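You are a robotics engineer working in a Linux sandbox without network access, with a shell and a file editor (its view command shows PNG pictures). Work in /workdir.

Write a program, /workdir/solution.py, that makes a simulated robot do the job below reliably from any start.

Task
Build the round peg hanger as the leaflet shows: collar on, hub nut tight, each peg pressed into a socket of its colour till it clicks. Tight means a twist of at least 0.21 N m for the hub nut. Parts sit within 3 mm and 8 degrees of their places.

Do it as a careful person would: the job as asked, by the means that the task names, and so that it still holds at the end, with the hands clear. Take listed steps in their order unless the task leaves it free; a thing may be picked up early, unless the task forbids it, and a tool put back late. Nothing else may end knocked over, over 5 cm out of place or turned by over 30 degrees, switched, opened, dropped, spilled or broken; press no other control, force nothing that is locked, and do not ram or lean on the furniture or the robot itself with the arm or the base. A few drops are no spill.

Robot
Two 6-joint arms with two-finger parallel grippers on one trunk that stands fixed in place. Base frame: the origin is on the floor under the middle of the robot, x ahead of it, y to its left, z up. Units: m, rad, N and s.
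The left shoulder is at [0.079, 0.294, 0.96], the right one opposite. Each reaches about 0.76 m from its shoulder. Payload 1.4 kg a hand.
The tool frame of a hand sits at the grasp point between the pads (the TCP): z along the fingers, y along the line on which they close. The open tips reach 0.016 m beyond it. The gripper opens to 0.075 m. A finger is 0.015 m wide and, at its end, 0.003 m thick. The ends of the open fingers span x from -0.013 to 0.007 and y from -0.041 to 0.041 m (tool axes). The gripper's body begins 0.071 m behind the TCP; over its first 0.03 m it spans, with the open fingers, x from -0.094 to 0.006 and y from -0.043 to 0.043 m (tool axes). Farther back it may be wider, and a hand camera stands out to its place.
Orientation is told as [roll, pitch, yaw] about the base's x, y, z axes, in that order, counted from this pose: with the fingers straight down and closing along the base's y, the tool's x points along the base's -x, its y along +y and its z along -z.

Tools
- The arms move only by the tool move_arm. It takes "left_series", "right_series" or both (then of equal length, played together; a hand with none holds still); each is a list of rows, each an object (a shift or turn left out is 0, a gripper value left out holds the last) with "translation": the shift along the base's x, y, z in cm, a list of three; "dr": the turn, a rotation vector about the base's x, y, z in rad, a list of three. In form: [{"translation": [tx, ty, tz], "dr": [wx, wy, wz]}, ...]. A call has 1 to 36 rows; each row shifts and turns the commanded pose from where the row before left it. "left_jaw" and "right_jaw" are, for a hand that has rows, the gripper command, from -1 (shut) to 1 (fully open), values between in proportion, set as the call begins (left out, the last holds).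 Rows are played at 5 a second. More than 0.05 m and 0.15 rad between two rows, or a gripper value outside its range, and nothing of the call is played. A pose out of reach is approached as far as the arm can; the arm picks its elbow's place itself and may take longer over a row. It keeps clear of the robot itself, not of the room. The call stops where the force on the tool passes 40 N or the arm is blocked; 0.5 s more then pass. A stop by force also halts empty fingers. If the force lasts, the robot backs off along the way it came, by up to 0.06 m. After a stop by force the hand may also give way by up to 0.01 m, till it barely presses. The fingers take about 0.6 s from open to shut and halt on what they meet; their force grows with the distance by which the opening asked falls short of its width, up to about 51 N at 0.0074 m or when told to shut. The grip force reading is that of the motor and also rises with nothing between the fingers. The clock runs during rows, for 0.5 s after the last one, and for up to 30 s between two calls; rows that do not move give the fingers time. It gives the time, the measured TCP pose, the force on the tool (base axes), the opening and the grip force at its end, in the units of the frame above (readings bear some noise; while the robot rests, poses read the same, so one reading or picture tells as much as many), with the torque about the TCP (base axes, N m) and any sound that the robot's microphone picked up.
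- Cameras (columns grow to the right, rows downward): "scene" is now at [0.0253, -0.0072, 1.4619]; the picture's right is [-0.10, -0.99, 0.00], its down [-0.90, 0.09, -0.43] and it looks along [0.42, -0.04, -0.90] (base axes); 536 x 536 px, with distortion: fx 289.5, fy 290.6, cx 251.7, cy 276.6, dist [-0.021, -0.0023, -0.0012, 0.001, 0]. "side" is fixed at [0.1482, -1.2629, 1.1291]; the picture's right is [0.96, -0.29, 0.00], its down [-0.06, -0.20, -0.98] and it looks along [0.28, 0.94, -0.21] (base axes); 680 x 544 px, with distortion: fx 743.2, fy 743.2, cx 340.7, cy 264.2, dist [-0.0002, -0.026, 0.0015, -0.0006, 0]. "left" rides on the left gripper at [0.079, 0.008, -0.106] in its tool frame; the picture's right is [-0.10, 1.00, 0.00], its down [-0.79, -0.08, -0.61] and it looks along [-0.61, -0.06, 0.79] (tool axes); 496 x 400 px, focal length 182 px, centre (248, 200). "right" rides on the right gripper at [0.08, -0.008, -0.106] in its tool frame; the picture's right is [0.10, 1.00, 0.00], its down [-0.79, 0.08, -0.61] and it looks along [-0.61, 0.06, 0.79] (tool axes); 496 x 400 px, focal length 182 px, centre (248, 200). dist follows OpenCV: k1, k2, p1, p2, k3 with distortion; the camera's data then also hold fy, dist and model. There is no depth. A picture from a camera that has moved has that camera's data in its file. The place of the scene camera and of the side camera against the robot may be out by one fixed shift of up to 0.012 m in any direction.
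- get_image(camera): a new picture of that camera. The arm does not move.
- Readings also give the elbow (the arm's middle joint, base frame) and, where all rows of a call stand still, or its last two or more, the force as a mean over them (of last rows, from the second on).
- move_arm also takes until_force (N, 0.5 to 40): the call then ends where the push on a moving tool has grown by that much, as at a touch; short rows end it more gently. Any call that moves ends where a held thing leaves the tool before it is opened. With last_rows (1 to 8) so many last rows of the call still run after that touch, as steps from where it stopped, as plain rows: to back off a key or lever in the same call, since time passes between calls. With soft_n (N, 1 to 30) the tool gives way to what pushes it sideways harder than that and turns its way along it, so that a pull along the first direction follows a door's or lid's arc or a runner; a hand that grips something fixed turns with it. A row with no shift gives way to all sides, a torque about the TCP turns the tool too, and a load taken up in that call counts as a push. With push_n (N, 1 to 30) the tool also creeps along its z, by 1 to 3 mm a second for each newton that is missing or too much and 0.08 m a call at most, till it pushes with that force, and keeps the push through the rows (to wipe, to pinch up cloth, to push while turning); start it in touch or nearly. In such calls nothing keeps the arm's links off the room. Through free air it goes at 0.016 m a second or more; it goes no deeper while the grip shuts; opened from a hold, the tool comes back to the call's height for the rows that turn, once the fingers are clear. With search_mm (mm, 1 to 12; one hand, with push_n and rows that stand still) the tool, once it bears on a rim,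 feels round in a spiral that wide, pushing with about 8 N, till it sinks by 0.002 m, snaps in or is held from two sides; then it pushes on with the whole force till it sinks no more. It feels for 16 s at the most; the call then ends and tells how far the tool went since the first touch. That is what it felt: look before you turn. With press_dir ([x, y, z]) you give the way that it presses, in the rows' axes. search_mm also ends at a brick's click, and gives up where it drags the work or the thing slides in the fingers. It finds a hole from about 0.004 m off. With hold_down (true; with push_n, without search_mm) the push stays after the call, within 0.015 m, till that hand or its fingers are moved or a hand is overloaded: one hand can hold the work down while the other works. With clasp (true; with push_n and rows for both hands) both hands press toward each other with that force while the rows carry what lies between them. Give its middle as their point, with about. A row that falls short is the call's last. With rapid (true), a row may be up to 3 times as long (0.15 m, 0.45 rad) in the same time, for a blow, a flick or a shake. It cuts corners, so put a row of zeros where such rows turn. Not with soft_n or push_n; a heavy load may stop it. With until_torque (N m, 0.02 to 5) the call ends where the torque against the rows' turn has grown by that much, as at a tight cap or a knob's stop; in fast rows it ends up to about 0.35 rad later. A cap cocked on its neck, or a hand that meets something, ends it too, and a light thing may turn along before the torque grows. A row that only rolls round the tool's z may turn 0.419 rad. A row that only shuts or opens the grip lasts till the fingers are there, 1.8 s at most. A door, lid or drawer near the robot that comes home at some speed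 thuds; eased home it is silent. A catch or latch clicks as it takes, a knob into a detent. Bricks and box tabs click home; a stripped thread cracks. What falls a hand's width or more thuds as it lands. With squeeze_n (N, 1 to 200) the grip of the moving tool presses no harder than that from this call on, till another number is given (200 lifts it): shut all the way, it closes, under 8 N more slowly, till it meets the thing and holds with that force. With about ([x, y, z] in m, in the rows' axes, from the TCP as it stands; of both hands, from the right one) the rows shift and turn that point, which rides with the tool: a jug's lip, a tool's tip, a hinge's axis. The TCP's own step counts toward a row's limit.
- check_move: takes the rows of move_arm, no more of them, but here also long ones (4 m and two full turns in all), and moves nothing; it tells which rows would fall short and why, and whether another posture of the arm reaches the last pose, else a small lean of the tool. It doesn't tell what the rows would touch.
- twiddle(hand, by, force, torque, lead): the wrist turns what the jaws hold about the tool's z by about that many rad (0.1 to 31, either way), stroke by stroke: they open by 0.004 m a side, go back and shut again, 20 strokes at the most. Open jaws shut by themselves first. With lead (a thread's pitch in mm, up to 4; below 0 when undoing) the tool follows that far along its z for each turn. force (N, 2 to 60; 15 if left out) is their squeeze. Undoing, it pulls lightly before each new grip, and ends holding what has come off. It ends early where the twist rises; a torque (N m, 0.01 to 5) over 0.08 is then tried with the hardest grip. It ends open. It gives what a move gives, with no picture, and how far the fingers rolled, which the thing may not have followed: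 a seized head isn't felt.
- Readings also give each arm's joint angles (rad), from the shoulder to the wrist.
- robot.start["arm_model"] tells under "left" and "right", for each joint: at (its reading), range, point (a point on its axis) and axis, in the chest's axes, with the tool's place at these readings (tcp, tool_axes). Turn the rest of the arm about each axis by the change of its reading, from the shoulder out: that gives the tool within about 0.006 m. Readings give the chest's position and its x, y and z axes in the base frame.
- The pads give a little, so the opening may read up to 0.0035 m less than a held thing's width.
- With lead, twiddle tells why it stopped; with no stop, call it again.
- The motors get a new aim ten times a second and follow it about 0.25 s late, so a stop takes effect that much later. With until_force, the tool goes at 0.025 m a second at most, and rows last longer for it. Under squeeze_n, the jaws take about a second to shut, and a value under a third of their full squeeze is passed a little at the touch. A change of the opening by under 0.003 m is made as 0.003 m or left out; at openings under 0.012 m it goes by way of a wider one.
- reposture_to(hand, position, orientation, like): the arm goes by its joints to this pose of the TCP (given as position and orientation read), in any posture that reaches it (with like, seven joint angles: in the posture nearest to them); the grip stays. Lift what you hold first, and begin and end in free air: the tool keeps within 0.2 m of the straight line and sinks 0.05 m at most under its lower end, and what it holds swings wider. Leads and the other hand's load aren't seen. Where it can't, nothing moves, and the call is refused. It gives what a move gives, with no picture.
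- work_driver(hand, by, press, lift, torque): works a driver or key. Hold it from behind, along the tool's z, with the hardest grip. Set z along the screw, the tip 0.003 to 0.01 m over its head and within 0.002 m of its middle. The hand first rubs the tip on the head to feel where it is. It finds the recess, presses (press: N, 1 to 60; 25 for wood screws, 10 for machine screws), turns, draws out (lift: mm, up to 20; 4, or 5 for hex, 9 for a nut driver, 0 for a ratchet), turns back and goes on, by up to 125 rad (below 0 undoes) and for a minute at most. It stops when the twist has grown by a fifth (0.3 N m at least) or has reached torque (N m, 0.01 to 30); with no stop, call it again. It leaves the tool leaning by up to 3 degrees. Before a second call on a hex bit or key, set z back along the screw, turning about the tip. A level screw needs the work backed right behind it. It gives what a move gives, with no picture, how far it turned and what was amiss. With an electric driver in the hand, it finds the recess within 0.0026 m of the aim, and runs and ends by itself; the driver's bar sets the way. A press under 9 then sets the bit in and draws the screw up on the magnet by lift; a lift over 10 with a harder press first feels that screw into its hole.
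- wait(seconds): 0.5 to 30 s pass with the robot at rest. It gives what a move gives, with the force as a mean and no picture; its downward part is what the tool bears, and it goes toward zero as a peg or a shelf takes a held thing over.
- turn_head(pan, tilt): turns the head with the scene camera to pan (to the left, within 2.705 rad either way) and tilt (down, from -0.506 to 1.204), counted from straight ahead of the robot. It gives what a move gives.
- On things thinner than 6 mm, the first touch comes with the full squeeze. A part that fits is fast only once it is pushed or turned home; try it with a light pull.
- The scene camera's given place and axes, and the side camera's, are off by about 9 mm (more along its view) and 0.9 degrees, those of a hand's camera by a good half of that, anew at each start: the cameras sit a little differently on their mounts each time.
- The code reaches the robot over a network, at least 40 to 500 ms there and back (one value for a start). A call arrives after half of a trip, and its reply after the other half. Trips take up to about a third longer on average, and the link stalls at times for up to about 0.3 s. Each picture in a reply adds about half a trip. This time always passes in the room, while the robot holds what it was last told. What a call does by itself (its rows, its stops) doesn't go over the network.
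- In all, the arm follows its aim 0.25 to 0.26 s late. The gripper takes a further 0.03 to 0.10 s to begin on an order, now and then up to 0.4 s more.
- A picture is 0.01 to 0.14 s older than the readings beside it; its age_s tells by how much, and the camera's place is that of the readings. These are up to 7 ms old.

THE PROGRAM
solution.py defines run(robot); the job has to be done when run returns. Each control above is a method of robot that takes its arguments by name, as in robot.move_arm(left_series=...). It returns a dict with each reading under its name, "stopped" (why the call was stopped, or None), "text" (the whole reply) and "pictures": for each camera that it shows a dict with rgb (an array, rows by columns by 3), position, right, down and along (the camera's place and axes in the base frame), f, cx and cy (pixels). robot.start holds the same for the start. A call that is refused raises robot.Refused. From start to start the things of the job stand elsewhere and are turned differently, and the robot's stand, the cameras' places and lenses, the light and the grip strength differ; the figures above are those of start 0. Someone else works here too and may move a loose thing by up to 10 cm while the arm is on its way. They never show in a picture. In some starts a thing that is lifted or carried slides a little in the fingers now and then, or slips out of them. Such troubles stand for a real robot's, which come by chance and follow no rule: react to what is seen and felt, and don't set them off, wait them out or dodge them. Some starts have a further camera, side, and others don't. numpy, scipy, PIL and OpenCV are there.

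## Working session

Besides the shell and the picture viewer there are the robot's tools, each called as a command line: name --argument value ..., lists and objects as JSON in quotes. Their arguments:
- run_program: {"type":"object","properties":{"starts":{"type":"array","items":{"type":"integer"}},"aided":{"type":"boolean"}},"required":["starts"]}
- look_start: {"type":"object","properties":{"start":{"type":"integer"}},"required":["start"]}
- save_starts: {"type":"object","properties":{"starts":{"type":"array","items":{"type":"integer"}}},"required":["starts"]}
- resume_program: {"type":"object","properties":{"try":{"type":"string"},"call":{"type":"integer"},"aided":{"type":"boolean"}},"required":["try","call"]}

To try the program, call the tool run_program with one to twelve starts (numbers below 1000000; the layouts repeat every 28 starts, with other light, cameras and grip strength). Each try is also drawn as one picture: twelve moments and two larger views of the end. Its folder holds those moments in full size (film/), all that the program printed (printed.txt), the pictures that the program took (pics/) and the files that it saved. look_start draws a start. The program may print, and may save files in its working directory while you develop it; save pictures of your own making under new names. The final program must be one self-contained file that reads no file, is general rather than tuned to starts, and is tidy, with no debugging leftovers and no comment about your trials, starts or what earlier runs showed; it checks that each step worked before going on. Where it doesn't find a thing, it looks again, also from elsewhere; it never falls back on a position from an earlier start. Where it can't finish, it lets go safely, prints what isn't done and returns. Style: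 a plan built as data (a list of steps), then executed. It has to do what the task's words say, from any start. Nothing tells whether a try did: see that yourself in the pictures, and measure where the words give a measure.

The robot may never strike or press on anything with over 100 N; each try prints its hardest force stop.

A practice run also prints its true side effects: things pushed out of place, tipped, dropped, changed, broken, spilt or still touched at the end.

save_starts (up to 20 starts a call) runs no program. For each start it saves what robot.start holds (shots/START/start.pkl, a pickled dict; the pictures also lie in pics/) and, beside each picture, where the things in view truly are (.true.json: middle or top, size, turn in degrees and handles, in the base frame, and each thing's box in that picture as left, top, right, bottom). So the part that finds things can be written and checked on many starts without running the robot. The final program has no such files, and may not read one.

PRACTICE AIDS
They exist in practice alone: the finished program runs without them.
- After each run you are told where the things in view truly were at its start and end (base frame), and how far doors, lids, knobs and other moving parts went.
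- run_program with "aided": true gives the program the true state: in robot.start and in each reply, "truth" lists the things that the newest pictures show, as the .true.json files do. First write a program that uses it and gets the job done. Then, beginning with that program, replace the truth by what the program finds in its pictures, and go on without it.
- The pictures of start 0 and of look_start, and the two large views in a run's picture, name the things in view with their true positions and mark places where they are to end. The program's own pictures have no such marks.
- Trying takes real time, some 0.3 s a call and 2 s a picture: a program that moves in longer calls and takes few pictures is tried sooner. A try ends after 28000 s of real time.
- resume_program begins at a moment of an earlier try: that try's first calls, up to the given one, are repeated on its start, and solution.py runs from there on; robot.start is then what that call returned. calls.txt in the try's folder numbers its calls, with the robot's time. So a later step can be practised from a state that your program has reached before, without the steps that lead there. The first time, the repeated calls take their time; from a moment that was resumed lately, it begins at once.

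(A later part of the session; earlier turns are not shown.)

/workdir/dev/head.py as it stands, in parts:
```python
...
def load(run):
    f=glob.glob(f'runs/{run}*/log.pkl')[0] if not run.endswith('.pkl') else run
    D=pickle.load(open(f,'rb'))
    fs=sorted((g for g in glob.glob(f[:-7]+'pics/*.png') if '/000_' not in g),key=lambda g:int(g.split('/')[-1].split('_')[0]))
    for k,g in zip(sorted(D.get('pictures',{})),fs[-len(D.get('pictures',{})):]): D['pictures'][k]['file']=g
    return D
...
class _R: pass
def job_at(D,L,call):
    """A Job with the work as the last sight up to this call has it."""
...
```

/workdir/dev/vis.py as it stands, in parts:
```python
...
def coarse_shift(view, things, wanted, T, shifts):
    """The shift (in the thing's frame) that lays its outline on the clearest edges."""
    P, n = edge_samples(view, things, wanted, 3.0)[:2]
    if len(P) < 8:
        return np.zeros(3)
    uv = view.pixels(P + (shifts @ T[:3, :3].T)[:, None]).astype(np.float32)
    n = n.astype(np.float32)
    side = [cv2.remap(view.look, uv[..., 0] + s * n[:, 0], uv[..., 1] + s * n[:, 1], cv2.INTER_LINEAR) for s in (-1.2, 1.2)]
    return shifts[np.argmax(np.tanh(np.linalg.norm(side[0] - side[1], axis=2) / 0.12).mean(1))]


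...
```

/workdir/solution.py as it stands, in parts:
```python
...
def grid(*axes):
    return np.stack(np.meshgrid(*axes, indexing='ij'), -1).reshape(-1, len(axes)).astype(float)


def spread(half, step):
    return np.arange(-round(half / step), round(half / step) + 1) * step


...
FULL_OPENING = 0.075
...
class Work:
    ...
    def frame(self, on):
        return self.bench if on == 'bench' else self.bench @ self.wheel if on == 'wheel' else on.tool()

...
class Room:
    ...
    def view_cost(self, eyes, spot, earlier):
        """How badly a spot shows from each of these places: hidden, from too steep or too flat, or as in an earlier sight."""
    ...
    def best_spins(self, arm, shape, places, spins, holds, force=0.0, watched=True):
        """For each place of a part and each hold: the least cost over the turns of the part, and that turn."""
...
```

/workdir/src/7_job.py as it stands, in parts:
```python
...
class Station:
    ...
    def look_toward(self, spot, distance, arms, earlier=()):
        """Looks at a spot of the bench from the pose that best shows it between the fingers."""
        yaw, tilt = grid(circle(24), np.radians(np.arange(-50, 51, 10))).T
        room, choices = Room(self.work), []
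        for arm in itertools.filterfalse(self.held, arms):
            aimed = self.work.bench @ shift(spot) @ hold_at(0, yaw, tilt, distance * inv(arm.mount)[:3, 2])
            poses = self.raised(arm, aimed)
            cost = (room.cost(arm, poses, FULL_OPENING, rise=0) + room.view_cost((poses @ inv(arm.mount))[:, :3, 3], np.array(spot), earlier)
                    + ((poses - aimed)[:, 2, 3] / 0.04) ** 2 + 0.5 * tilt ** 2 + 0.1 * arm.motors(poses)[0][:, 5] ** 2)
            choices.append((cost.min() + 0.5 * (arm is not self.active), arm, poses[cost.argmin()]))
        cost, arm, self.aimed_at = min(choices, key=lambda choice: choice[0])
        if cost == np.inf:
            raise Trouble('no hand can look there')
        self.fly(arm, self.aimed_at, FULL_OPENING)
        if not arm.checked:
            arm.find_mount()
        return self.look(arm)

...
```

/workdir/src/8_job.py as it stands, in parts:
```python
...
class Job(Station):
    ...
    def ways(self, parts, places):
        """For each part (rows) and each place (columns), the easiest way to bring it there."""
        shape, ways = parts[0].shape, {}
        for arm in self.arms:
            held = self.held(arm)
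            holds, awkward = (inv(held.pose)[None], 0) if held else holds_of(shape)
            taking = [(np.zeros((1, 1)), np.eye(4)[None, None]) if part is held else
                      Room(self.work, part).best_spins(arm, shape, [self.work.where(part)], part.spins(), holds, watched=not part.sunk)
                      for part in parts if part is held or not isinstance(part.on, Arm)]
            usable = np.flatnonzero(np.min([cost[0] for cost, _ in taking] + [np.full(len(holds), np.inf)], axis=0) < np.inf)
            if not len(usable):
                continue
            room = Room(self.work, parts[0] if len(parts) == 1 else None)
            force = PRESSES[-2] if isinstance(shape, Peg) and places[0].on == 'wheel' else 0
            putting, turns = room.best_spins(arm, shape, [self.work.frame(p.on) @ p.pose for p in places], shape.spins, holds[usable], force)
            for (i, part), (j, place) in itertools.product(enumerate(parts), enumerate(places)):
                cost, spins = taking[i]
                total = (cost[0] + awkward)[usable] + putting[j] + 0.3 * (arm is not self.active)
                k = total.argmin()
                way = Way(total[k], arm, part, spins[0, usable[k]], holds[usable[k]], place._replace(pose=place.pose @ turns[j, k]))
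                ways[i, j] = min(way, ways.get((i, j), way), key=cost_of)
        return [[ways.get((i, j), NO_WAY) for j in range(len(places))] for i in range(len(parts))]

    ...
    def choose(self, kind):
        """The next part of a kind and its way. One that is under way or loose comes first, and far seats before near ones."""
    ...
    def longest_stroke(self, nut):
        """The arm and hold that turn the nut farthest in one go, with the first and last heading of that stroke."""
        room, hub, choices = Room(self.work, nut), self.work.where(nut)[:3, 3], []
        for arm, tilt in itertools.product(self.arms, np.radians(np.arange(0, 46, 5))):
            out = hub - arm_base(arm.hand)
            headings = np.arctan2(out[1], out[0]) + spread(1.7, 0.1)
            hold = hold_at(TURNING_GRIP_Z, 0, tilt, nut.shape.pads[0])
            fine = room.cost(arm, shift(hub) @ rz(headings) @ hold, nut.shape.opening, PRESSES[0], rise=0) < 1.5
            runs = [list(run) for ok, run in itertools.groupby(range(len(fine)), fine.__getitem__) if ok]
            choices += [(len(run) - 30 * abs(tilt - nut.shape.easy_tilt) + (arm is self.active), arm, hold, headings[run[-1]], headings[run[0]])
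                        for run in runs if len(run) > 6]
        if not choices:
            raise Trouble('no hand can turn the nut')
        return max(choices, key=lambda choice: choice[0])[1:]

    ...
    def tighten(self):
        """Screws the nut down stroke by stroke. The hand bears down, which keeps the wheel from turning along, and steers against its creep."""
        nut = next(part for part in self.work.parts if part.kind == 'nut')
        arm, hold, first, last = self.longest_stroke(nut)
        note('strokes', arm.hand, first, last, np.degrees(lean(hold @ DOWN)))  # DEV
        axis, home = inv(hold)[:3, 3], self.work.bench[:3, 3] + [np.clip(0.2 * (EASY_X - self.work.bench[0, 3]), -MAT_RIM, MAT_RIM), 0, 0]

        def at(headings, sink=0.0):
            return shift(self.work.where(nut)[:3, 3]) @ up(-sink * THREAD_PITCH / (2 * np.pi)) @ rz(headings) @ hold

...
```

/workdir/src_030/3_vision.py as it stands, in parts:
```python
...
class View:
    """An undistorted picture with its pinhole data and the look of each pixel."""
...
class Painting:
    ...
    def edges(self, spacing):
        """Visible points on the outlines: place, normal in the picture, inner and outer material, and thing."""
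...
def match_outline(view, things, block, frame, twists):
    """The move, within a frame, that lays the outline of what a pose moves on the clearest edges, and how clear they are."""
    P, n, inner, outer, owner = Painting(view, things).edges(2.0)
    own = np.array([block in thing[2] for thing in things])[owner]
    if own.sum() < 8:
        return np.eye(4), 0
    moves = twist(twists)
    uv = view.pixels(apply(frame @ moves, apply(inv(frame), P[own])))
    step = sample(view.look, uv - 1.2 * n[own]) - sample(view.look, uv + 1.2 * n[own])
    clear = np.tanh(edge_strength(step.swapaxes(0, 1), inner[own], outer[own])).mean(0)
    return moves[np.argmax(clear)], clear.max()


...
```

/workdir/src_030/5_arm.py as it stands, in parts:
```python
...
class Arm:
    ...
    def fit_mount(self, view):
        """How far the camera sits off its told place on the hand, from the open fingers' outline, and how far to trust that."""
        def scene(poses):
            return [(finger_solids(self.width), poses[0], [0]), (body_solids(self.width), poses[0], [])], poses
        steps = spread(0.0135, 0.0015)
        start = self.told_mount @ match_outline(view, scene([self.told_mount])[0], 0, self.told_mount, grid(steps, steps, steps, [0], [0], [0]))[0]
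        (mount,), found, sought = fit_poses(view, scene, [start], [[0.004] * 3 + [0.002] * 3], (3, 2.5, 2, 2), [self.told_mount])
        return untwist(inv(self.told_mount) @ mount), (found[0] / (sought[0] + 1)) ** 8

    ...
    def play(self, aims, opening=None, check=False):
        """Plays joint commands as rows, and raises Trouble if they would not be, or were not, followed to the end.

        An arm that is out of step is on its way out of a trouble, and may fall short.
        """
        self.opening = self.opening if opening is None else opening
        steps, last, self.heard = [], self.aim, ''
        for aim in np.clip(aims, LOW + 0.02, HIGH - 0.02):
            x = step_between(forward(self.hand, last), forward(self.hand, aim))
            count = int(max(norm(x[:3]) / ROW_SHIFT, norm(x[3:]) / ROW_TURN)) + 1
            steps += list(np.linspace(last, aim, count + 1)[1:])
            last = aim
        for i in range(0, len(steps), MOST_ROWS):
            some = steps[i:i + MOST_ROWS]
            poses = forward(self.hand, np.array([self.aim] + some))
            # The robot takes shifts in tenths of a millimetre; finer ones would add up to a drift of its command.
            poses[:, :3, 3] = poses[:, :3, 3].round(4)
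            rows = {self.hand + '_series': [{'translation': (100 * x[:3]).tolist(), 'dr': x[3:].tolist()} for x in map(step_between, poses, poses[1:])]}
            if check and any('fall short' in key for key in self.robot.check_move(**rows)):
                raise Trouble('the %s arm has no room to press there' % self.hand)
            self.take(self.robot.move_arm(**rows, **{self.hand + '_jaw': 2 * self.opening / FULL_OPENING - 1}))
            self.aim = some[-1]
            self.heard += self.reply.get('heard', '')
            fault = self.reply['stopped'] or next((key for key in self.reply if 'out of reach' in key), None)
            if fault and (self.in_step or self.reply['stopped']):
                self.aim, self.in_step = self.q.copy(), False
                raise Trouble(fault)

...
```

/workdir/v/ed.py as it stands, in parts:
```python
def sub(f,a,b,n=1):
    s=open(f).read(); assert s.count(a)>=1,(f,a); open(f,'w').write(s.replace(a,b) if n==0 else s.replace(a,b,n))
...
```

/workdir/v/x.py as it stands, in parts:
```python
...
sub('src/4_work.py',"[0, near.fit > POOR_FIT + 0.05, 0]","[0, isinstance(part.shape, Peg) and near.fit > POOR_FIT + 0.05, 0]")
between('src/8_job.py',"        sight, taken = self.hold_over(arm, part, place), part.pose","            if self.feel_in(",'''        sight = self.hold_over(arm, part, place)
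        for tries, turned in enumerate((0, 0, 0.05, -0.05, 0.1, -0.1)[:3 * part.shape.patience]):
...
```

```bash
cd /workdir && grep -n "match_outline" src/*.py | cut -c1-80 && cat > /tmp/e4.py <<'EOF'
exec(open('v/ed.py').read())
f='src/3_vision.py'
sub(f,"on the clearest edges, and how clear they are.\"\"\"","on the clearest edges.\"\"\"")
sub(f,"        return np.eye(4), 0\n    moves","        return np.eye(4)\n    moves")
sub(f,"return moves[np.argmax(clear)], clear.max()","return moves[np.argmax(clear)]")
f='src/5_arm.py'
sub(f,"""        steps = spread(0.0135, 0.0015)
        start = self.told_mount @ match_outline(view, scene([self.told_mount])[0], 0, self.told_mount, grid(steps, steps, steps, [0], [0], [0]))[0]
""","""        shifts = grid(*[spread(0.0135, 0.0015)] * 3, [0], [0], [0])
        start = self.told_mount @ match_outline(view, scene([self.told_mount])[0], 0, self.told_mount, shifts)
""")
sub(f,"""            rows = {self.hand + '_series': [{'translation': (100 * x[:3]).tolist(), 'dr': x[3:].tolist()} for x in map(step_between, poses, poses[1:])]}
""","""            rows = {self.hand + '_series': [{'translation': (100 * x[:3]).tolist(), 'dr': x[3:].tolist()}
                                            for x in map(step_between, poses, poses[1:])]}
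""")
f='src/7_job.py'
sub(f,"""            cost = (room.cost(arm, poses, FULL_OPENING, rise=0) + room.view_cost((poses @ inv(arm.mount))[:, :3, 3], np.array(spot), earlier)
""","""            eyes = (poses @ inv(arm.mount))[:, :3, 3]
            cost = (room.cost(arm, poses, FULL_OPENING, rise=0) + room.view_cost(eyes, np.array(spot), earlier)
""")
f='src/8_job.py'
sub(f,"""            putting, turns = room.best_spins(arm, shape, [self.work.frame(p.on) @ p.pose for p in places], shape.spins, holds[usable], force)
""","""            goals = [self.work.frame(place.on) @ place.pose for place in places]
            putting, turns = room.best_spins(arm, shape, goals, shape.spins, holds[usable], force)
""")
sub(f,"""            choices += [(len(run) - 30 * abs(tilt - nut.shape.easy_tilt) + (arm is self.active), arm, hold, headings[run[-1]], headings[run[0]])
                        for run in runs if len(run) > 6]
""","""            ease = (arm is self.active) - 30 * abs(tilt - nut.shape.easy_tilt)
            choices += [(len(run) + ease, arm, hold, headings[run[-1]], headings[run[0]]) for run in runs if len(run) > 6]
""")
sub(f,'''"""Screws the nut down stroke by stroke. The hand bears down, which keeps the wheel from turning along, and steers against its creep."""''',
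 '''"""Screws the nut down stroke by stroke. The hand bears down, so that the wheel does not turn along, and steers it home."""''')
sub(f,"""            runs = [list(run) for ok, run in itertools.groupby(range(len(fine)), fine.__getitem__) if ok]""","""            spans = [list(span) for ok, span in itertools.groupby(range(len(fine)), fine.__getitem__) if ok]""")
sub(f,"[(len(run) + ease, arm, hold, headings[run[-1]], headings[run[0]]) for run in runs if len(run) > 6]","[(len(span) + ease, arm, hold, headings[span[-1]], headings[span[0]]) for span in spans if len(span) > 6]")
EOF
python3 /tmp/e4.py; ./build.sh final; python3 v/unused.py; awk 'length>140{print FNR": "length": "$0}' solution.py; cat > v/smoke.py <<'EOF'
r=_R(); r.start=pickle.load(open('shots/3/start.pkl','rb')); job=Job(r)
for arm in job.arms:
    print(arm.fit_mount(View(r.start['pictures'][arm.hand])))
D=load('030_start750'); job=job_at(D,750,120)
nut=next(p for p in job.work.parts if p.kind=='nut'); a,h,f,l=job.longest_stroke(nut); print(a.hand,f,l)
job=job_at(D,750,300); print([ (p.kind[0],p.done) for p in job.work.parts if p.on=='wheel'])
for p in job.work.parts:
    if isinstance(p.on,Arm): print('held',p.kind)
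print(job.choose('red').cost)
EOF
./off.sh v/smoke.py; grep strokes runs/030_start750/notes.txt
```

```text
src/3_vision.py:241:def match_outline(view, things, block, frame, twists):
src/5_arm.py:36:        start = self.told_mount @ match_outline(view, scene([sel
1869 solution.py
unused def run
unused arg solids eye
unused arg entry place
undefined set()
(array([-0.,  0.,  0.,  0.,  0., -0.]), np.float64(0.45117357438395955))
(array([-0.  , -0.  ,  0.01, -0.  ,  0.  ,  0.  ]), np.float64(0.48534420344999024))
right 2.3378149545800126 -1.0621850454199877
[('c', np.True_), ('n', np.True_), ('w', True), ('w', True), ('w', True), ('w', True)]
way red left cost 0.3 [  5. 277.  12.] to wheel 2 tilt 40 hold [-2.3   0.   46.07]
0.3001496165458629
 77   139 strokes right 2.3387254291128654 -1.0612745708871347 14.999999999999996
```

```bash
cd /workdir && rm -rf src_031 && cp -r src src_031 && cp solution.py final_031.py && grep -c -E 'note\(|keep\(|DEV|truth' solution.py; md5sum solution.py
```

```text
0
3360d5da6507ba4055c6a876b9b27faf  solution.py
```

run_program --starts '[1008,1011,1012,1013,1015,1017,1022,1023,1028,1029,1031,1033]' --aided false

```text
start 1008: the program ran to its end; ended at 1026 s after 709 calls; force stops 0; side effects: none; picture: runs/031_start1008/film.png
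truly, at the start (base frame, m): hub collar middle [0.459, 0.07, 0.756], turned 108.0 degrees; hub nut middle [0.595, -0.477, 0.756], turned 36.0 degrees; hanger peg middle [0.465, 0.122, 0.785], turned -90.0 degrees; hanger peg middle [0.465, -0.377, 0.785], turned -90.0 degrees; hanger peg middle [0.545, 0.232, 0.785], turned -90.0 degrees; hanger peg middle [0.465, 0.177, 0.785], turned -90.0 degrees; hanger peg middle [0.465, -0.432, 0.785], turned -90.0 degrees; hanger peg middle [0.545, 0.122, 0.785], turned -90.0 degrees; hanger peg middle [0.465, 0.232, 0.785], turned -90.0 degrees; hanger peg middle [0.465, -0.322, 0.785], turned -90.0 degrees; hanger peg middle [0.545, -0.377, 0.785], turned -90.0 degrees; hanger peg middle [0.545, 0.177, 0.785], turned -90.0 degrees; hanger peg middle [0.545, -0.432, 0.785], turned -90.0 degrees; hanger peg middle [0.545, -0.322, 0.785], turned -90.0 degrees; large hanger peg middle [0.625, 0.122, 0.792], turned -90.0 degrees; large hanger peg middle [0.625, 0.177, 0.792], turned -90.0 degrees
truly, at the end (base frame, m): hub collar middle [0.523, -0.103, 0.768], turned 9.0 degrees; hub nut middle [0.522, -0.103, 0.784], turned -45.0 degrees; hanger peg middle [0.65, -0.103, 0.789], turned -90.0 degrees; hanger peg middle [0.459, 0.009, 0.789], turned -90.0 degrees; hanger peg middle [0.412, -0.037, 0.789], turned -90.0 degrees; hanger peg middle [0.522, -0.23, 0.789], turned -90.0 degrees; hanger peg middle [0.411, -0.166, 0.789], turned -90.0 degrees; hanger peg middle [0.587, 0.008, 0.789], turned -91.0 degrees; hanger peg middle [0.394, -0.102, 0.789], turned -91.0 degrees; hanger peg middle [0.586, -0.214, 0.789], turned -90.0 degrees; hanger peg middle [0.633, -0.167, 0.789], turned -90.0 degrees; hanger peg middle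 [0.523, 0.025, 0.789], turned -90.0 degrees; hanger peg middle [0.634, -0.039, 0.789], turned -90.0 degrees; hanger peg middle [0.457, -0.213, 0.789], turned -91.0 degrees; large hanger peg middle [0.463, -0.136, 0.797], turned -91.0 degrees; large hanger peg middle [0.464, -0.068, 0.797], turned -91.0 degrees
The hanger is built.

start 1011: the program ran to its end; ended at 1051 s after 682 calls; force stops 2, the hardest at 40 N; side effects: none; picture: runs/031_start1011/film.png
truly, at the start (base frame, m): hub collar middle [0.537, 0.184, 0.756], turned -132.0 degrees; hub nut middle [0.422, -0.387, 0.752], turned -33.0 degrees; hanger peg middle [0.315, 0.222, 0.785], turned -90.0 degrees; hanger peg middle [0.315, -0.277, 0.785], turned -90.0 degrees; hanger peg middle [0.395, 0.332, 0.785], turned -90.0 degrees; hanger peg middle [0.315, 0.277, 0.785], turned -90.0 degrees; hanger peg middle [0.315, -0.332, 0.785], turned -90.0 degrees; hanger peg middle [0.395, 0.222, 0.785], turned -90.0 degrees; hanger peg middle [0.315, 0.332, 0.785], turned -90.0 degrees; hanger peg middle [0.315, -0.222, 0.785], turned -90.0 degrees; hanger peg middle [0.395, -0.277, 0.785], turned -90.0 degrees; hanger peg middle [0.395, 0.277, 0.785], turned -90.0 degrees; hanger peg middle [0.395, -0.332, 0.785], turned -90.0 degrees; hanger peg middle [0.395, -0.222, 0.785], turned -90.0 degrees; large hanger peg middle [0.475, 0.222, 0.792], turned -90.0 degrees; large hanger peg middle [0.475, 0.277, 0.792], turned -90.0 degrees
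truly, at the end (base frame, m): hub collar middle [0.396, 0.002, 0.768], turned -150.0 degrees; hub nut middle [0.396, 0.001, 0.784], turned 131.0 degrees; hanger peg middle [0.394, 0.129, 0.789], turned -89.0 degrees; hanger peg middle [0.286, -0.065, 0.789], turned -89.0 degrees; hanger peg middle [0.284, 0.063, 0.789], turned 91.0 degrees; hanger peg middle [0.398, -0.127, 0.789], turned -89.0 degrees; hanger peg middle [0.33, 0.111, 0.789], turned -88.0 degrees; hanger peg middle [0.458, 0.114, 0.789], turned -90.0 degrees; hanger peg middle [0.268, -0.001, 0.789], turned 91.0 degrees; hanger peg middle [0.506, 0.067, 0.789], turned -89.0 degrees; hanger peg middle [0.508, -0.061, 0.789], turned -88.0 degrees; hanger peg middle [0.524, 0.004, 0.789], turned -89.0 degrees; hanger peg middle [0.462, -0.108, 0.789], turned -89.0 degrees; hanger peg middle [0.334, -0.11, 0.789], turned -89.0 degrees; large hanger peg middle [0.454, 0.036, 0.797], turned -89.0 degrees; large hanger peg middle [0.397, -0.067, 0.797], turned -90.0 degrees
The hanger is built.

start 1012: the program ran to its end; ended at 1045 s after 757 calls; force stops 0; side effects: none; picture: runs/031_start1012/film.png
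truly, at the start (base frame, m): hub collar middle [0.428, 0.168, 0.756], turned -90.0 degrees; hub nut middle [0.42, -0.286, 0.756], turned -115.0 degrees; hanger peg middle [0.465, 0.222, 0.785], turned -90.0 degrees; hanger peg middle [0.465, -0.277, 0.785], turned -90.0 degrees; hanger peg middle [0.545, 0.332, 0.785], turned -90.0 degrees; hanger peg middle [0.465, 0.277, 0.785], turned -90.0 degrees; hanger peg middle [0.465, -0.332, 0.785], turned -90.0 degrees; hanger peg middle [0.545, 0.222, 0.785], turned -90.0 degrees; hanger peg middle [0.465, 0.332, 0.785], turned -90.0 degrees; hanger peg middle [0.465, -0.222, 0.785], turned -90.0 degrees; hanger peg middle [0.545, -0.277, 0.785], turned -90.0 degrees; hanger peg middle [0.545, 0.277, 0.785], turned -90.0 degrees; hanger peg middle [0.545, -0.332, 0.785], turned -90.0 degrees; hanger peg middle [0.545, -0.222, 0.785], turned -90.0 degrees; large hanger peg middle [0.625, 0.222, 0.792], turned -90.0 degrees; large hanger peg middle [0.625, 0.277, 0.792], turned -90.0 degrees
truly, at the end (base frame, m): hub collar middle [0.52, -0.004, 0.768], turned -149.0 degrees; hub nut middle [0.52, -0.004, 0.784], turned -125.0 degrees; hanger peg middle [0.543, 0.122, 0.789], turned -100.0 degrees; hanger peg middle [0.641, 0.039, 0.789], turned -101.0 degrees; hanger peg middle [0.603, 0.093, 0.789], turned -101.0 degrees; hanger peg middle [0.394, 0.018, 0.789], turned -100.0 degrees; hanger peg middle [0.563, -0.125, 0.789], turned -101.0 degrees; hanger peg middle [0.423, 0.078, 0.789], turned -99.0 degrees; hanger peg middle [0.498, -0.13, 0.789], turned -100.0 degrees; hanger peg middle [0.4, -0.048, 0.789], turned -100.0 degrees; hanger peg middle [0.437, -0.102, 0.789], turned -101.0 degrees; hanger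 peg middle [0.646, -0.027, 0.789], turned -100.0 degrees; hanger peg middle [0.477, 0.116, 0.789], turned -102.0 degrees; hanger peg middle [0.618, -0.087, 0.789], turned -101.0 degrees; large hanger peg middle [0.584, 0.019, 0.797], turned -100.0 degrees; large hanger peg middle [0.532, 0.063, 0.797], turned -100.0 degrees
The hanger is built.

start 1013: the program ran to its end; ended at 986 s after 655 calls; force stops 3, the hardest at 40 N; side effects: none; picture: runs/031_start1013/film.png
truly, at the start (base frame, m): hub collar middle [0.271, 0.072, 0.756], turned -21.0 degrees; hub nut middle [0.4, -0.576, 0.748], turned 23.0 degrees; hanger peg middle [0.315, 0.072, 0.785], turned -90.0 degrees; hanger peg middle [0.315, -0.427, 0.785], turned -90.0 degrees; hanger peg middle [0.395, 0.182, 0.785], turned -90.0 degrees; hanger peg middle [0.315, 0.127, 0.785], turned -90.0 degrees; hanger peg middle [0.315, -0.482, 0.785], turned -90.0 degrees; hanger peg middle [0.395, 0.072, 0.785], turned -90.0 degrees; hanger peg middle [0.315, 0.182, 0.785], turned -90.0 degrees; hanger peg middle [0.315, -0.372, 0.785], turned -90.0 degrees; hanger peg middle [0.395, -0.427, 0.785], turned -90.0 degrees; hanger peg middle [0.395, 0.127, 0.785], turned -90.0 degrees; hanger peg middle [0.395, -0.482, 0.785], turned -90.0 degrees; hanger peg middle [0.395, -0.372, 0.785], turned -90.0 degrees; large hanger peg middle [0.475, 0.072, 0.792], turned -90.0 degrees; large hanger peg middle [0.475, 0.127, 0.792], turned -90.0 degrees
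truly, at the end (base frame, m): hub collar middle [0.402, -0.149, 0.768], turned -38.0 degrees; hub nut middle [0.402, -0.149, 0.784], turned 82.0 degrees; hanger peg middle [0.315, 0.072, 0.785], turned -90.0 degrees; hanger peg middle [0.315, -0.427, 0.785], turned -90.0 degrees; hanger peg middle [0.395, 0.182, 0.785], turned -90.0 degrees; hanger peg middle [0.315, 0.127, 0.785], turned -90.0 degrees; hanger peg middle [0.315, -0.482, 0.785], turned -90.0 degrees; hanger peg middle [0.395, 0.072, 0.785], turned -90.0 degrees; hanger peg middle [0.315, 0.182, 0.785], turned -90.0 degrees; hanger peg middle [0.315, -0.372, 0.785], turned -90.0 degrees; hanger peg middle [0.395, -0.427, 0.785], turned -90.0 degrees; hanger peg middle [0.306, -0.332, 0.754], turned -53.0 degrees; hanger peg middle [0.395, -0.482, 0.785], turned -90.0 degrees; hanger peg middle [0.395, -0.372, 0.785], turned -90.0 degrees; large hanger peg middle [0.461, -0.183, 0.797], turned -90.0 degrees; large hanger peg middle [0.402, -0.081, 0.797], turned -90.0 degrees
red peg 1: stopped in row 3 (right hand): the force on the tool passed its limit at 40 N (the readings are from after the stop); the commanded pose is now the measured one
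red peg 1: stopped in row 4 (right hand): the force on the tool passed its limit at 40 N (the readings are from after the stop); the commanded pose is now the measured one
red peg 1: stopped in row 4 (right hand): the force on the tool passed its limit at 40 N (the readings are from after the stop); the commanded pose is now the measured one
red peg 1: the red part does not go in
red peg 1: the red part does not go in
red peg 1: the red part is no longer where it was
Not done: red peg 1, red peg 2, red peg 3, red peg 4, yellow peg 1, yellow peg 2, yellow peg 3, yellow peg 4, blue peg 1, blue peg 2, blue peg 3, blue peg 4, hands clear

start 1015: the program ran to its end; ended at 1068 s after 635 calls; force stops 0; side effects: none; picture: runs/031_start1015/film.png
truly, at the start (base frame, m): hub collar middle [0.278, 0.168, 0.756], turned -90.0 degrees; hub nut middle [0.526, -0.396, 0.754], turned -3.0 degrees; hanger peg middle [0.315, 0.222, 0.785], turned -90.0 degrees; hanger peg middle [0.315, -0.277, 0.785], turned -90.0 degrees; hanger peg middle [0.395, 0.332, 0.785], turned -90.0 degrees; hanger peg middle [0.315, 0.277, 0.785], turned -90.0 degrees; hanger peg middle [0.315, -0.332, 0.785], turned -90.0 degrees; hanger peg middle [0.395, 0.222, 0.785], turned -90.0 degrees; hanger peg middle [0.315, 0.332, 0.785], turned -90.0 degrees; hanger peg middle [0.315, -0.222, 0.785], turned -90.0 degrees; hanger peg middle [0.395, -0.277, 0.785], turned -90.0 degrees; hanger peg middle [0.395, 0.277, 0.785], turned -90.0 degrees; hanger peg middle [0.395, -0.332, 0.785], turned -90.0 degrees; hanger peg middle [0.395, -0.222, 0.785], turned -90.0 degrees; large hanger peg middle [0.475, 0.222, 0.792], turned -90.0 degrees; large hanger peg middle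 [0.475, 0.277, 0.792], turned -90.0 degrees
truly, at the end (base frame, m): hub collar middle [0.393, 0.001, 0.768], turned 104.0 degrees; hub nut middle [0.392, 0.001, 0.784], turned -30.0 degrees; hanger peg middle [0.264, -0.001, 0.789], turned -89.0 degrees; hanger peg middle [0.283, -0.065, 0.789], turned -89.0 degrees; hanger peg middle [0.281, 0.063, 0.789], turned 91.0 degrees; hanger peg middle [0.395, -0.127, 0.789], turned -89.0 degrees; hanger peg middle [0.327, 0.111, 0.789], turned -89.0 degrees; hanger peg middle [0.455, 0.113, 0.789], turned -90.0 degrees; hanger peg middle [0.39, 0.129, 0.789], turned -90.0 degrees; hanger peg middle [0.502, 0.066, 0.789], turned -89.0 degrees; hanger peg middle [0.504, -0.062, 0.789], turned -89.0 degrees; hanger peg middle [0.52, 0.003, 0.789], turned -89.0 degrees; hanger peg middle [0.458, -0.109, 0.789], turned -89.0 degrees; hanger peg middle [0.33, -0.111, 0.789], turned -89.0 degrees; large hanger peg middle [0.451, 0.036, 0.797], turned -89.0 degrees; large hanger peg middle [0.393, -0.067, 0.797], turned -90.0 degrees
The hanger is built.

start 1017: the program ran to its end; ended at 1269 s after 768 calls; force stops 1, the hardest at 40 N; side effects: none; picture: runs/031_start1017/film.png
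truly, at the start (base frame, m): hub collar middle [0.574, 0.171, 0.756], turned -157.0 degrees; hub nut middle [0.32, -0.296, 0.754], turned -92.0 degrees; hanger peg middle [0.415, 0.222, 0.785], turned -90.0 degrees; hanger peg middle [0.415, -0.277, 0.785], turned -90.0 degrees; hanger peg middle [0.495, 0.332, 0.785], turned -90.0 degrees; hanger peg middle [0.415, 0.277, 0.785], turned -90.0 degrees; hanger peg middle [0.415, -0.332, 0.785], turned -90.0 degrees; hanger peg middle [0.495, 0.222, 0.785], turned -90.0 degrees; hanger peg middle [0.415, 0.332, 0.785], turned -90.0 degrees; hanger peg middle [0.415, -0.222, 0.785], turned -90.0 degrees; hanger peg middle [0.495, -0.277, 0.785], turned -90.0 degrees; hanger peg middle [0.495, 0.277, 0.785], turned -90.0 degrees; hanger peg middle [0.495, -0.332, 0.785], turned -90.0 degrees; hanger peg middle [0.495, -0.222, 0.785], turned -90.0 degrees; large hanger peg middle [0.575, 0.222, 0.792], turned -90.0 degrees; large hanger peg middle [0.575, 0.277, 0.792], turned -90.0 degrees
truly, at the end (base frame, m): hub collar middle [0.476, -0.003, 0.768], turned 61.0 degrees; hub nut middle [0.476, -0.003, 0.784], turned -86.0 degrees; hanger peg middle [0.481, 0.125, 0.789], turned -93.0 degrees; hanger peg middle [0.417, 0.11, 0.789], turned -92.0 degrees; hanger peg middle [0.545, 0.105, 0.789], turned -92.0 degrees; hanger peg middle [0.348, 0.002, 0.789], turned -92.0 degrees; hanger peg middle [0.363, -0.063, 0.789], turned -92.0 degrees; hanger peg middle [0.368, 0.065, 0.789], turned -92.0 degrees; hanger peg middle [0.471, -0.131, 0.789], turned -93.0 degrees; hanger peg middle [0.536, -0.117, 0.789], turned -93.0 degrees; hanger peg middle [0.584, -0.072, 0.789], turned -92.0 degrees; hanger peg middle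 [0.604, -0.009, 0.789], turned -92.0 degrees; hanger peg middle [0.59, 0.056, 0.789], turned -92.0 degrees; hanger peg middle [0.408, -0.111, 0.789], turned -92.0 degrees; large hanger peg middle [0.479, 0.065, 0.797], turned -92.0 degrees; large hanger peg middle [0.536, 0.028, 0.797], turned -92.0 degrees
hub nut on: the nut part is no longer where it was
hub nut on: the nut part is no longer where it was
The hanger is built.

start 1022: the program ran to its end; ended at 1061 s after 633 calls; force stops 0; side effects: none; picture: runs/031_start1022/film.png
truly, at the start (base frame, m): hub collar middle [0.215, 0.125, 0.756], turned 95.0 degrees; hub nut middle [0.288, -0.439, 0.752], turned -163.0 degrees; hanger peg middle [0.265, 0.172, 0.785], turned -90.0 degrees; hanger peg middle [0.265, -0.327, 0.785], turned -90.0 degrees; hanger peg middle [0.345, 0.282, 0.785], turned -90.0 degrees; hanger peg middle [0.265, 0.227, 0.785], turned -90.0 degrees; hanger peg middle [0.265, -0.382, 0.785], turned -90.0 degrees; hanger peg middle [0.345, 0.172, 0.785], turned -90.0 degrees; hanger peg middle [0.265, 0.282, 0.785], turned -90.0 degrees; hanger peg middle [0.265, -0.272, 0.785], turned -90.0 degrees; hanger peg middle [0.345, -0.327, 0.785], turned -90.0 degrees; hanger peg middle [0.345, 0.227, 0.785], turned -90.0 degrees; hanger peg middle [0.345, -0.382, 0.785], turned -90.0 degrees; hanger peg middle [0.345, -0.272, 0.785], turned -90.0 degrees; large hanger peg middle [0.425, 0.172, 0.792], turned -90.0 degrees; large hanger peg middle [0.425, 0.227, 0.792], turned -90.0 degrees
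truly, at the end (base frame, m): hub collar middle [0.355, -0.049, 0.768], turned -135.0 degrees; hub nut middle [0.355, -0.049, 0.784], turned 24.0 degrees; hanger peg middle [0.354, -0.177, 0.789], turned -91.0 degrees; hanger peg middle [0.418, -0.16, 0.789], turned -91.0 degrees; hanger peg middle [0.244, 0.015, 0.789], turned 90.0 degrees; hanger peg middle [0.355, 0.079, 0.789], turned -90.0 degrees; hanger peg middle [0.291, 0.062, 0.789], turned -90.0 degrees; hanger peg middle [0.419, 0.061, 0.789], turned -90.0 degrees; hanger peg middle [0.227, -0.049, 0.789], turned 89.0 degrees; hanger peg middle [0.244, -0.113, 0.789], turned -91.0 degrees; hanger peg middle [0.465, -0.114, 0.789], turned -91.0 degrees; hanger peg middle [0.483, -0.05, 0.789], turned -90.0 degrees; hanger peg middle [0.466, 0.014, 0.789], turned -90.0 degrees; hanger peg middle [0.291, -0.16, 0.789], turned -91.0 degrees; large hanger peg middle [0.355, 0.019, 0.797], turned -90.0 degrees; large hanger peg middle [0.414, -0.016, 0.797], turned -91.0 degrees
The hanger is built.

start 1023: the program ran to its end; ended at 1082 s after 663 calls; force stops 0; side effects: none; picture: runs/031_start1023/film.png
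truly, at the start (base frame, m): hub collar middle [0.378, 0.079, 0.756], turned 69.0 degrees; hub nut middle [0.354, -0.407, 0.756], turned -65.0 degrees; hanger peg middle [0.415, 0.122, 0.785], turned -90.0 degrees; hanger peg middle [0.415, -0.377, 0.785], turned -90.0 degrees; hanger peg middle [0.495, 0.232, 0.785], turned -90.0 degrees; hanger peg middle [0.415, 0.177, 0.785], turned -90.0 degrees; hanger peg middle [0.415, -0.432, 0.785], turned -90.0 degrees; hanger peg middle [0.495, 0.122, 0.785], turned -90.0 degrees; hanger peg middle [0.415, 0.232, 0.785], turned -90.0 degrees; hanger peg middle [0.415, -0.322, 0.785], turned -90.0 degrees; hanger peg middle [0.495, -0.377, 0.785], turned -90.0 degrees; hanger peg middle [0.495, 0.177, 0.785], turned -90.0 degrees; hanger peg middle [0.495, -0.432, 0.785], turned -90.0 degrees; hanger peg middle [0.495, -0.322, 0.785], turned -90.0 degrees; large hanger peg middle [0.575, 0.122, 0.792], turned -90.0 degrees; large hanger peg middle [0.575, 0.177, 0.792], turned -90.0 degrees
truly, at the end (base frame, m): hub collar middle [0.477, -0.103, 0.768], turned 17.0 degrees; hub nut middle [0.477, -0.103, 0.784], turned -44.0 degrees; hanger peg middle [0.474, -0.231, 0.789], turned -91.0 degrees; hanger peg middle [0.538, -0.215, 0.789], turned -91.0 degrees; hanger peg middle [0.544, 0.006, 0.789], turned -92.0 degrees; hanger peg middle [0.605, -0.106, 0.789], turned -92.0 degrees; hanger peg middle [0.416, 0.01, 0.789], turned -91.0 degrees; hanger peg middle [0.368, -0.036, 0.789], turned -91.0 degrees; hanger peg middle [0.481, 0.025, 0.789], turned -91.0 degrees; hanger peg middle [0.365, -0.164, 0.789], turned -91.0 degrees; hanger peg middle [0.41, -0.212, 0.789], turned -92.0 degrees; hanger peg middle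 [0.349, -0.099, 0.789], turned -92.0 degrees; hanger peg middle [0.59, -0.042, 0.789], turned -91.0 degrees; hanger peg middle [0.586, -0.17, 0.789], turned -92.0 degrees; large hanger peg middle [0.479, -0.035, 0.797], turned -92.0 degrees; large hanger peg middle [0.419, -0.067, 0.797], turned -92.0 degrees
The hanger is built.

start 1028: the program ran to its end; ended at 1051 s after 739 calls; force stops 1, the hardest at 40 N; side effects: none; picture: runs/031_start1028/film.png
truly, at the start (base frame, m): hub collar middle [0.378, 0.218, 0.756], turned -90.0 degrees; hub nut middle [0.49, -0.341, 0.751], turned -135.0 degrees; hanger peg middle [0.415, 0.272, 0.785], turned -90.0 degrees; hanger peg middle [0.415, -0.227, 0.785], turned -90.0 degrees; hanger peg middle [0.495, 0.382, 0.785], turned -90.0 degrees; hanger peg middle [0.415, 0.327, 0.785], turned -90.0 degrees; hanger peg middle [0.415, -0.282, 0.785], turned -90.0 degrees; hanger peg middle [0.495, 0.272, 0.785], turned -90.0 degrees; hanger peg middle [0.415, 0.382, 0.785], turned -90.0 degrees; hanger peg middle [0.415, -0.172, 0.785], turned -90.0 degrees; hanger peg middle [0.495, -0.227, 0.785], turned -90.0 degrees; hanger peg middle [0.495, 0.327, 0.785], turned -90.0 degrees; hanger peg middle [0.495, -0.282, 0.785], turned -90.0 degrees; hanger peg middle [0.495, -0.172, 0.785], turned -90.0 degrees; large hanger peg middle [0.575, 0.272, 0.792], turned -90.0 degrees; large hanger peg middle [0.575, 0.327, 0.792], turned -90.0 degrees
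truly, at the end (base frame, m): hub collar middle [0.478, 0.053, 0.768], turned -81.0 degrees; hub nut middle [0.478, 0.053, 0.784], turned 60.0 degrees; hanger peg middle [0.482, 0.181, 0.789], turned -93.0 degrees; hanger peg middle [0.538, -0.059, 0.789], turned -92.0 degrees; hanger peg middle [0.587, -0.014, 0.789], turned -93.0 degrees; hanger peg middle [0.35, 0.058, 0.79], turned -92.0 degrees; hanger peg middle [0.365, -0.007, 0.789], turned -92.0 degrees; hanger peg middle [0.545, 0.162, 0.789], turned -92.0 degrees; hanger peg middle [0.474, -0.074, 0.789], turned -92.0 degrees; hanger peg middle [0.591, 0.114, 0.789], turned -92.0 degrees; hanger peg middle [0.41, -0.055, 0.789], turned -92.0 degrees; hanger peg middle [0.606, 0.049, 0.789], turned -93.0 degrees; hanger peg middle [0.417, 0.166, 0.789], turned -92.0 degrees; hanger peg middle [0.369, 0.121, 0.789], turned -92.0 degrees; large hanger peg middle [0.48, 0.121, 0.797], turned -92.0 degrees; large hanger peg middle [0.538, 0.086, 0.797], turned -92.0 degrees
The hanger is built.

start 1029: the program ran to its end; ended at 1152 s after 690 calls; force stops 0; side effects: none; picture: runs/031_start1029/film.png
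truly, at the start (base frame, m): hub collar middle [0.228, 0.018, 0.756], turned -90.0 degrees; hub nut middle [0.181, -0.353, 0.752], turned -88.0 degrees; hanger peg middle [0.265, 0.072, 0.785], turned -90.0 degrees; hanger peg middle [0.265, -0.427, 0.785], turned -90.0 degrees; hanger peg middle [0.345, 0.182, 0.785], turned -90.0 degrees; hanger peg middle [0.265, 0.127, 0.785], turned -90.0 degrees; hanger peg middle [0.265, -0.482, 0.785], turned -90.0 degrees; hanger peg middle [0.345, 0.072, 0.785], turned -90.0 degrees; hanger peg middle [0.265, 0.182, 0.785], turned -90.0 degrees; hanger peg middle [0.265, -0.372, 0.785], turned -90.0 degrees; hanger peg middle [0.345, -0.427, 0.785], turned -90.0 degrees; hanger peg middle [0.345, 0.127, 0.785], turned -90.0 degrees; hanger peg middle [0.345, -0.482, 0.785], turned -90.0 degrees; hanger peg middle [0.345, -0.372, 0.785], turned -90.0 degrees; large hanger peg middle [0.425, 0.072, 0.792], turned -90.0 degrees; large hanger peg middle [0.425, 0.127, 0.792], turned -90.0 degrees
truly, at the end (base frame, m): hub collar middle [0.353, -0.151, 0.768], turned -70.0 degrees; hub nut middle [0.354, -0.15, 0.784], turned -159.0 degrees; hanger peg middle [0.226, -0.152, 0.789], turned -89.0 degrees; hanger peg middle [0.288, -0.04, 0.789], turned -89.0 degrees; hanger peg middle [0.415, -0.039, 0.79], turned -90.0 degrees; hanger peg middle [0.355, -0.278, 0.789], turned -89.0 degrees; hanger peg middle [0.464, -0.085, 0.789], turned -90.0 degrees; hanger peg middle [0.465, -0.213, 0.789], turned -90.0 degrees; hanger peg middle [0.352, -0.022, 0.789], turned -90.0 degrees; hanger peg middle [0.243, -0.216, 0.789], turned -89.0 degrees; hanger peg middle [0.29, -0.262, 0.789], turned -90.0 degrees; hanger peg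 middle [0.482, -0.149, 0.789], turned -88.0 degrees; hanger peg middle [0.419, -0.26, 0.789], turned -90.0 degrees; hanger peg middle [0.242, -0.088, 0.789], turned 91.0 degrees; large hanger peg middle [0.413, -0.184, 0.797], turned -89.0 degrees; large hanger peg middle [0.353, -0.082, 0.797], turned -90.0 degrees
The hanger is built.

start 1031: the program ran to its end; ended at 1225 s after 705 calls; force stops 0; side effects: none; picture: runs/031_start1031/film.png
truly, at the start (base frame, m): hub collar middle [0.544, 0.079, 0.756], turned -65.0 degrees; hub nut middle [0.462, -0.472, 0.756], turned 2.0 degrees; hanger peg middle [0.465, 0.122, 0.785], turned -90.0 degrees; hanger peg middle [0.465, -0.377, 0.785], turned -90.0 degrees; hanger peg middle [0.545, 0.232, 0.785], turned -90.0 degrees; hanger peg middle [0.465, 0.177, 0.785], turned -90.0 degrees; hanger peg middle [0.465, -0.432, 0.785], turned -90.0 degrees; hanger peg middle [0.545, 0.122, 0.785], turned -90.0 degrees; hanger peg middle [0.465, 0.232, 0.785], turned -90.0 degrees; hanger peg middle [0.465, -0.322, 0.785], turned -90.0 degrees; hanger peg middle [0.545, -0.377, 0.785], turned -90.0 degrees; hanger peg middle [0.545, 0.177, 0.785], turned -90.0 degrees; hanger peg middle [0.545, -0.432, 0.785], turned -90.0 degrees; hanger peg middle [0.545, -0.322, 0.785], turned -90.0 degrees; large hanger peg middle [0.625, 0.122, 0.792], turned -90.0 degrees; large hanger peg middle [0.625, 0.177, 0.792], turned -90.0 degrees
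truly, at the end (base frame, m): hub collar middle [0.524, -0.102, 0.768], turned -172.0 degrees; hub nut middle [0.523, -0.102, 0.784], turned -162.0 degrees; hanger peg middle [0.65, -0.119, 0.789], turned -98.0 degrees; hanger peg middle [0.572, -0.22, 0.789], turned -97.0 degrees; hanger peg middle [0.602, -0.001, 0.789], turned -98.0 degrees; hanger peg middle [0.506, -0.228, 0.789], turned -97.0 degrees; hanger peg middle [0.405, -0.15, 0.789], turned -97.0 degrees; hanger peg middle [0.422, -0.023, 0.789], turned -98.0 degrees; hanger peg middle [0.397, -0.085, 0.789], turned -98.0 degrees; hanger peg middle [0.475, 0.017, 0.789], turned -98.0 degrees; hanger peg middle [0.625, -0.18, 0.789], turned -98.0 degrees; hanger peg middle [0.54, 0.025, 0.789], turned -97.0 degrees; hanger peg middle [0.642, -0.053, 0.789], turned -98.0 degrees; hanger peg middle [0.445, -0.203, 0.789], turned -98.0 degrees; large hanger peg middle [0.461, -0.127, 0.797], turned -98.0 degrees; large hanger peg middle [0.533, -0.034, 0.797], turned -97.0 degrees
The hanger is built.

start 1033: the program ran to its end; ended at 974 s after 644 calls; force stops 0; side effects: none; picture: runs/031_start1033/film.png
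truly, at the start (base frame, m): hub collar middle [0.278, 0.018, 0.756], turned -90.0 degrees; hub nut middle [0.229, -0.327, 0.751], turned -77.0 degrees; hanger peg middle [0.315, 0.072, 0.785], turned -90.0 degrees; hanger peg middle [0.315, -0.427, 0.785], turned -90.0 degrees; hanger peg middle [0.395, 0.182, 0.785], turned -90.0 degrees; hanger peg middle [0.315, 0.127, 0.785], turned -90.0 degrees; hanger peg middle [0.315, -0.482, 0.785], turned -90.0 degrees; hanger peg middle [0.395, 0.072, 0.785], turned -90.0 degrees; hanger peg middle [0.315, 0.182, 0.785], turned -90.0 degrees; hanger peg middle [0.315, -0.372, 0.785], turned -90.0 degrees; hanger peg middle [0.395, -0.427, 0.785], turned -90.0 degrees; hanger peg middle [0.395, 0.127, 0.785], turned -90.0 degrees; hanger peg middle [0.395, -0.482, 0.785], turned -90.0 degrees; hanger peg middle [0.395, -0.372, 0.785], turned -90.0 degrees; large hanger peg middle [0.475, 0.072, 0.792], turned -90.0 degrees; large hanger peg middle [0.475, 0.127, 0.792], turned -90.0 degrees
truly, at the end (base frame, m): hub collar middle [0.393, -0.15, 0.768], turned -69.0 degrees; hub nut middle [0.393, -0.15, 0.784], turned -148.0 degrees; hanger peg middle [0.265, -0.15, 0.789], turned -90.0 degrees; hanger peg middle [0.329, -0.04, 0.789], turned -90.0 degrees; hanger peg middle [0.282, -0.086, 0.789], turned -90.0 degrees; hanger peg middle [0.393, -0.278, 0.789], turned -90.0 degrees; hanger peg middle [0.504, -0.086, 0.789], turned -90.0 degrees; hanger peg middle [0.504, -0.214, 0.789], turned -90.0 degrees; hanger peg middle [0.393, -0.022, 0.789], turned -90.0 degrees; hanger peg middle [0.282, -0.214, 0.789], turned 90.0 degrees; hanger peg middle [0.457, -0.039, 0.789], turned -90.0 degrees; hanger peg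 middle [0.521, -0.15, 0.789], turned -89.0 degrees; hanger peg middle [0.457, -0.261, 0.789], turned -90.0 degrees; hanger peg middle [0.329, -0.261, 0.789], turned -90.0 degrees; large hanger peg middle [0.452, -0.184, 0.797], turned -90.0 degrees; large hanger peg middle [0.393, -0.082, 0.797], turned -91.0 degrees
The hanger is built.
```

View /workdir/runs/031_start1013/film.png

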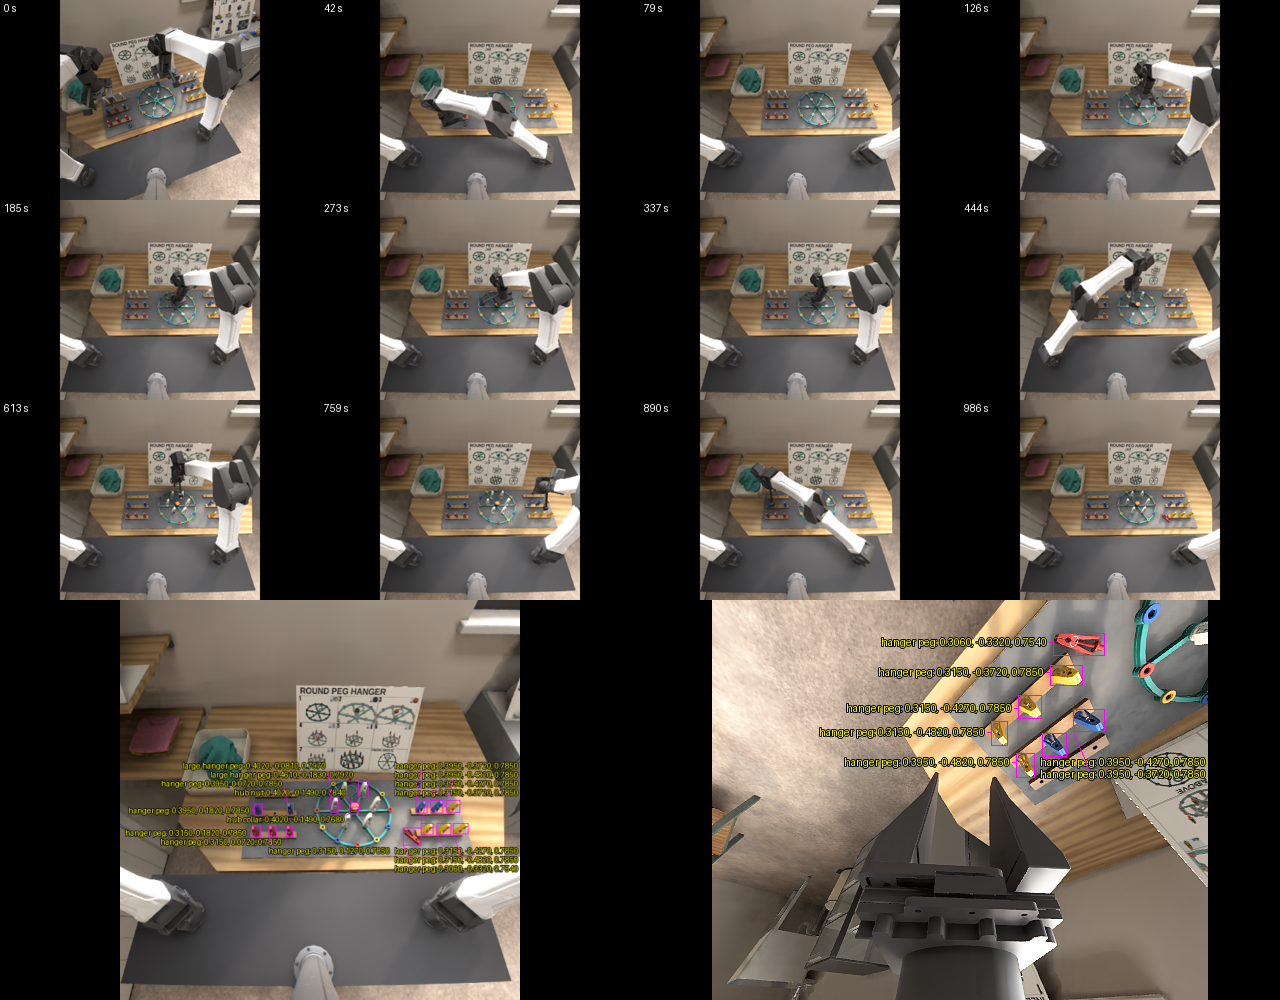

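```bash
cd /workdir; ls runs/031_start1013 runs/031_start1013/pics | head -12; wc -l runs/031_start1013/calls.txt; head -3 runs/031_start1013/calls.txt | cut -c1-300; grep -n -i -E 'stop|limit' runs/031_start1013/calls.txt | cut -c1-200 | head
```

```text
runs/031_start1013:
calls.txt
film
film.png
pics
printed.txt
solution.py

runs/031_start1013/pics:
000_left.json
000_left.png
000_right.json
655 runs/031_start1013/calls.txt
1 1.8 s reposture_to
2 3.4 s reposture_to
3 4.8 s turn_head
```

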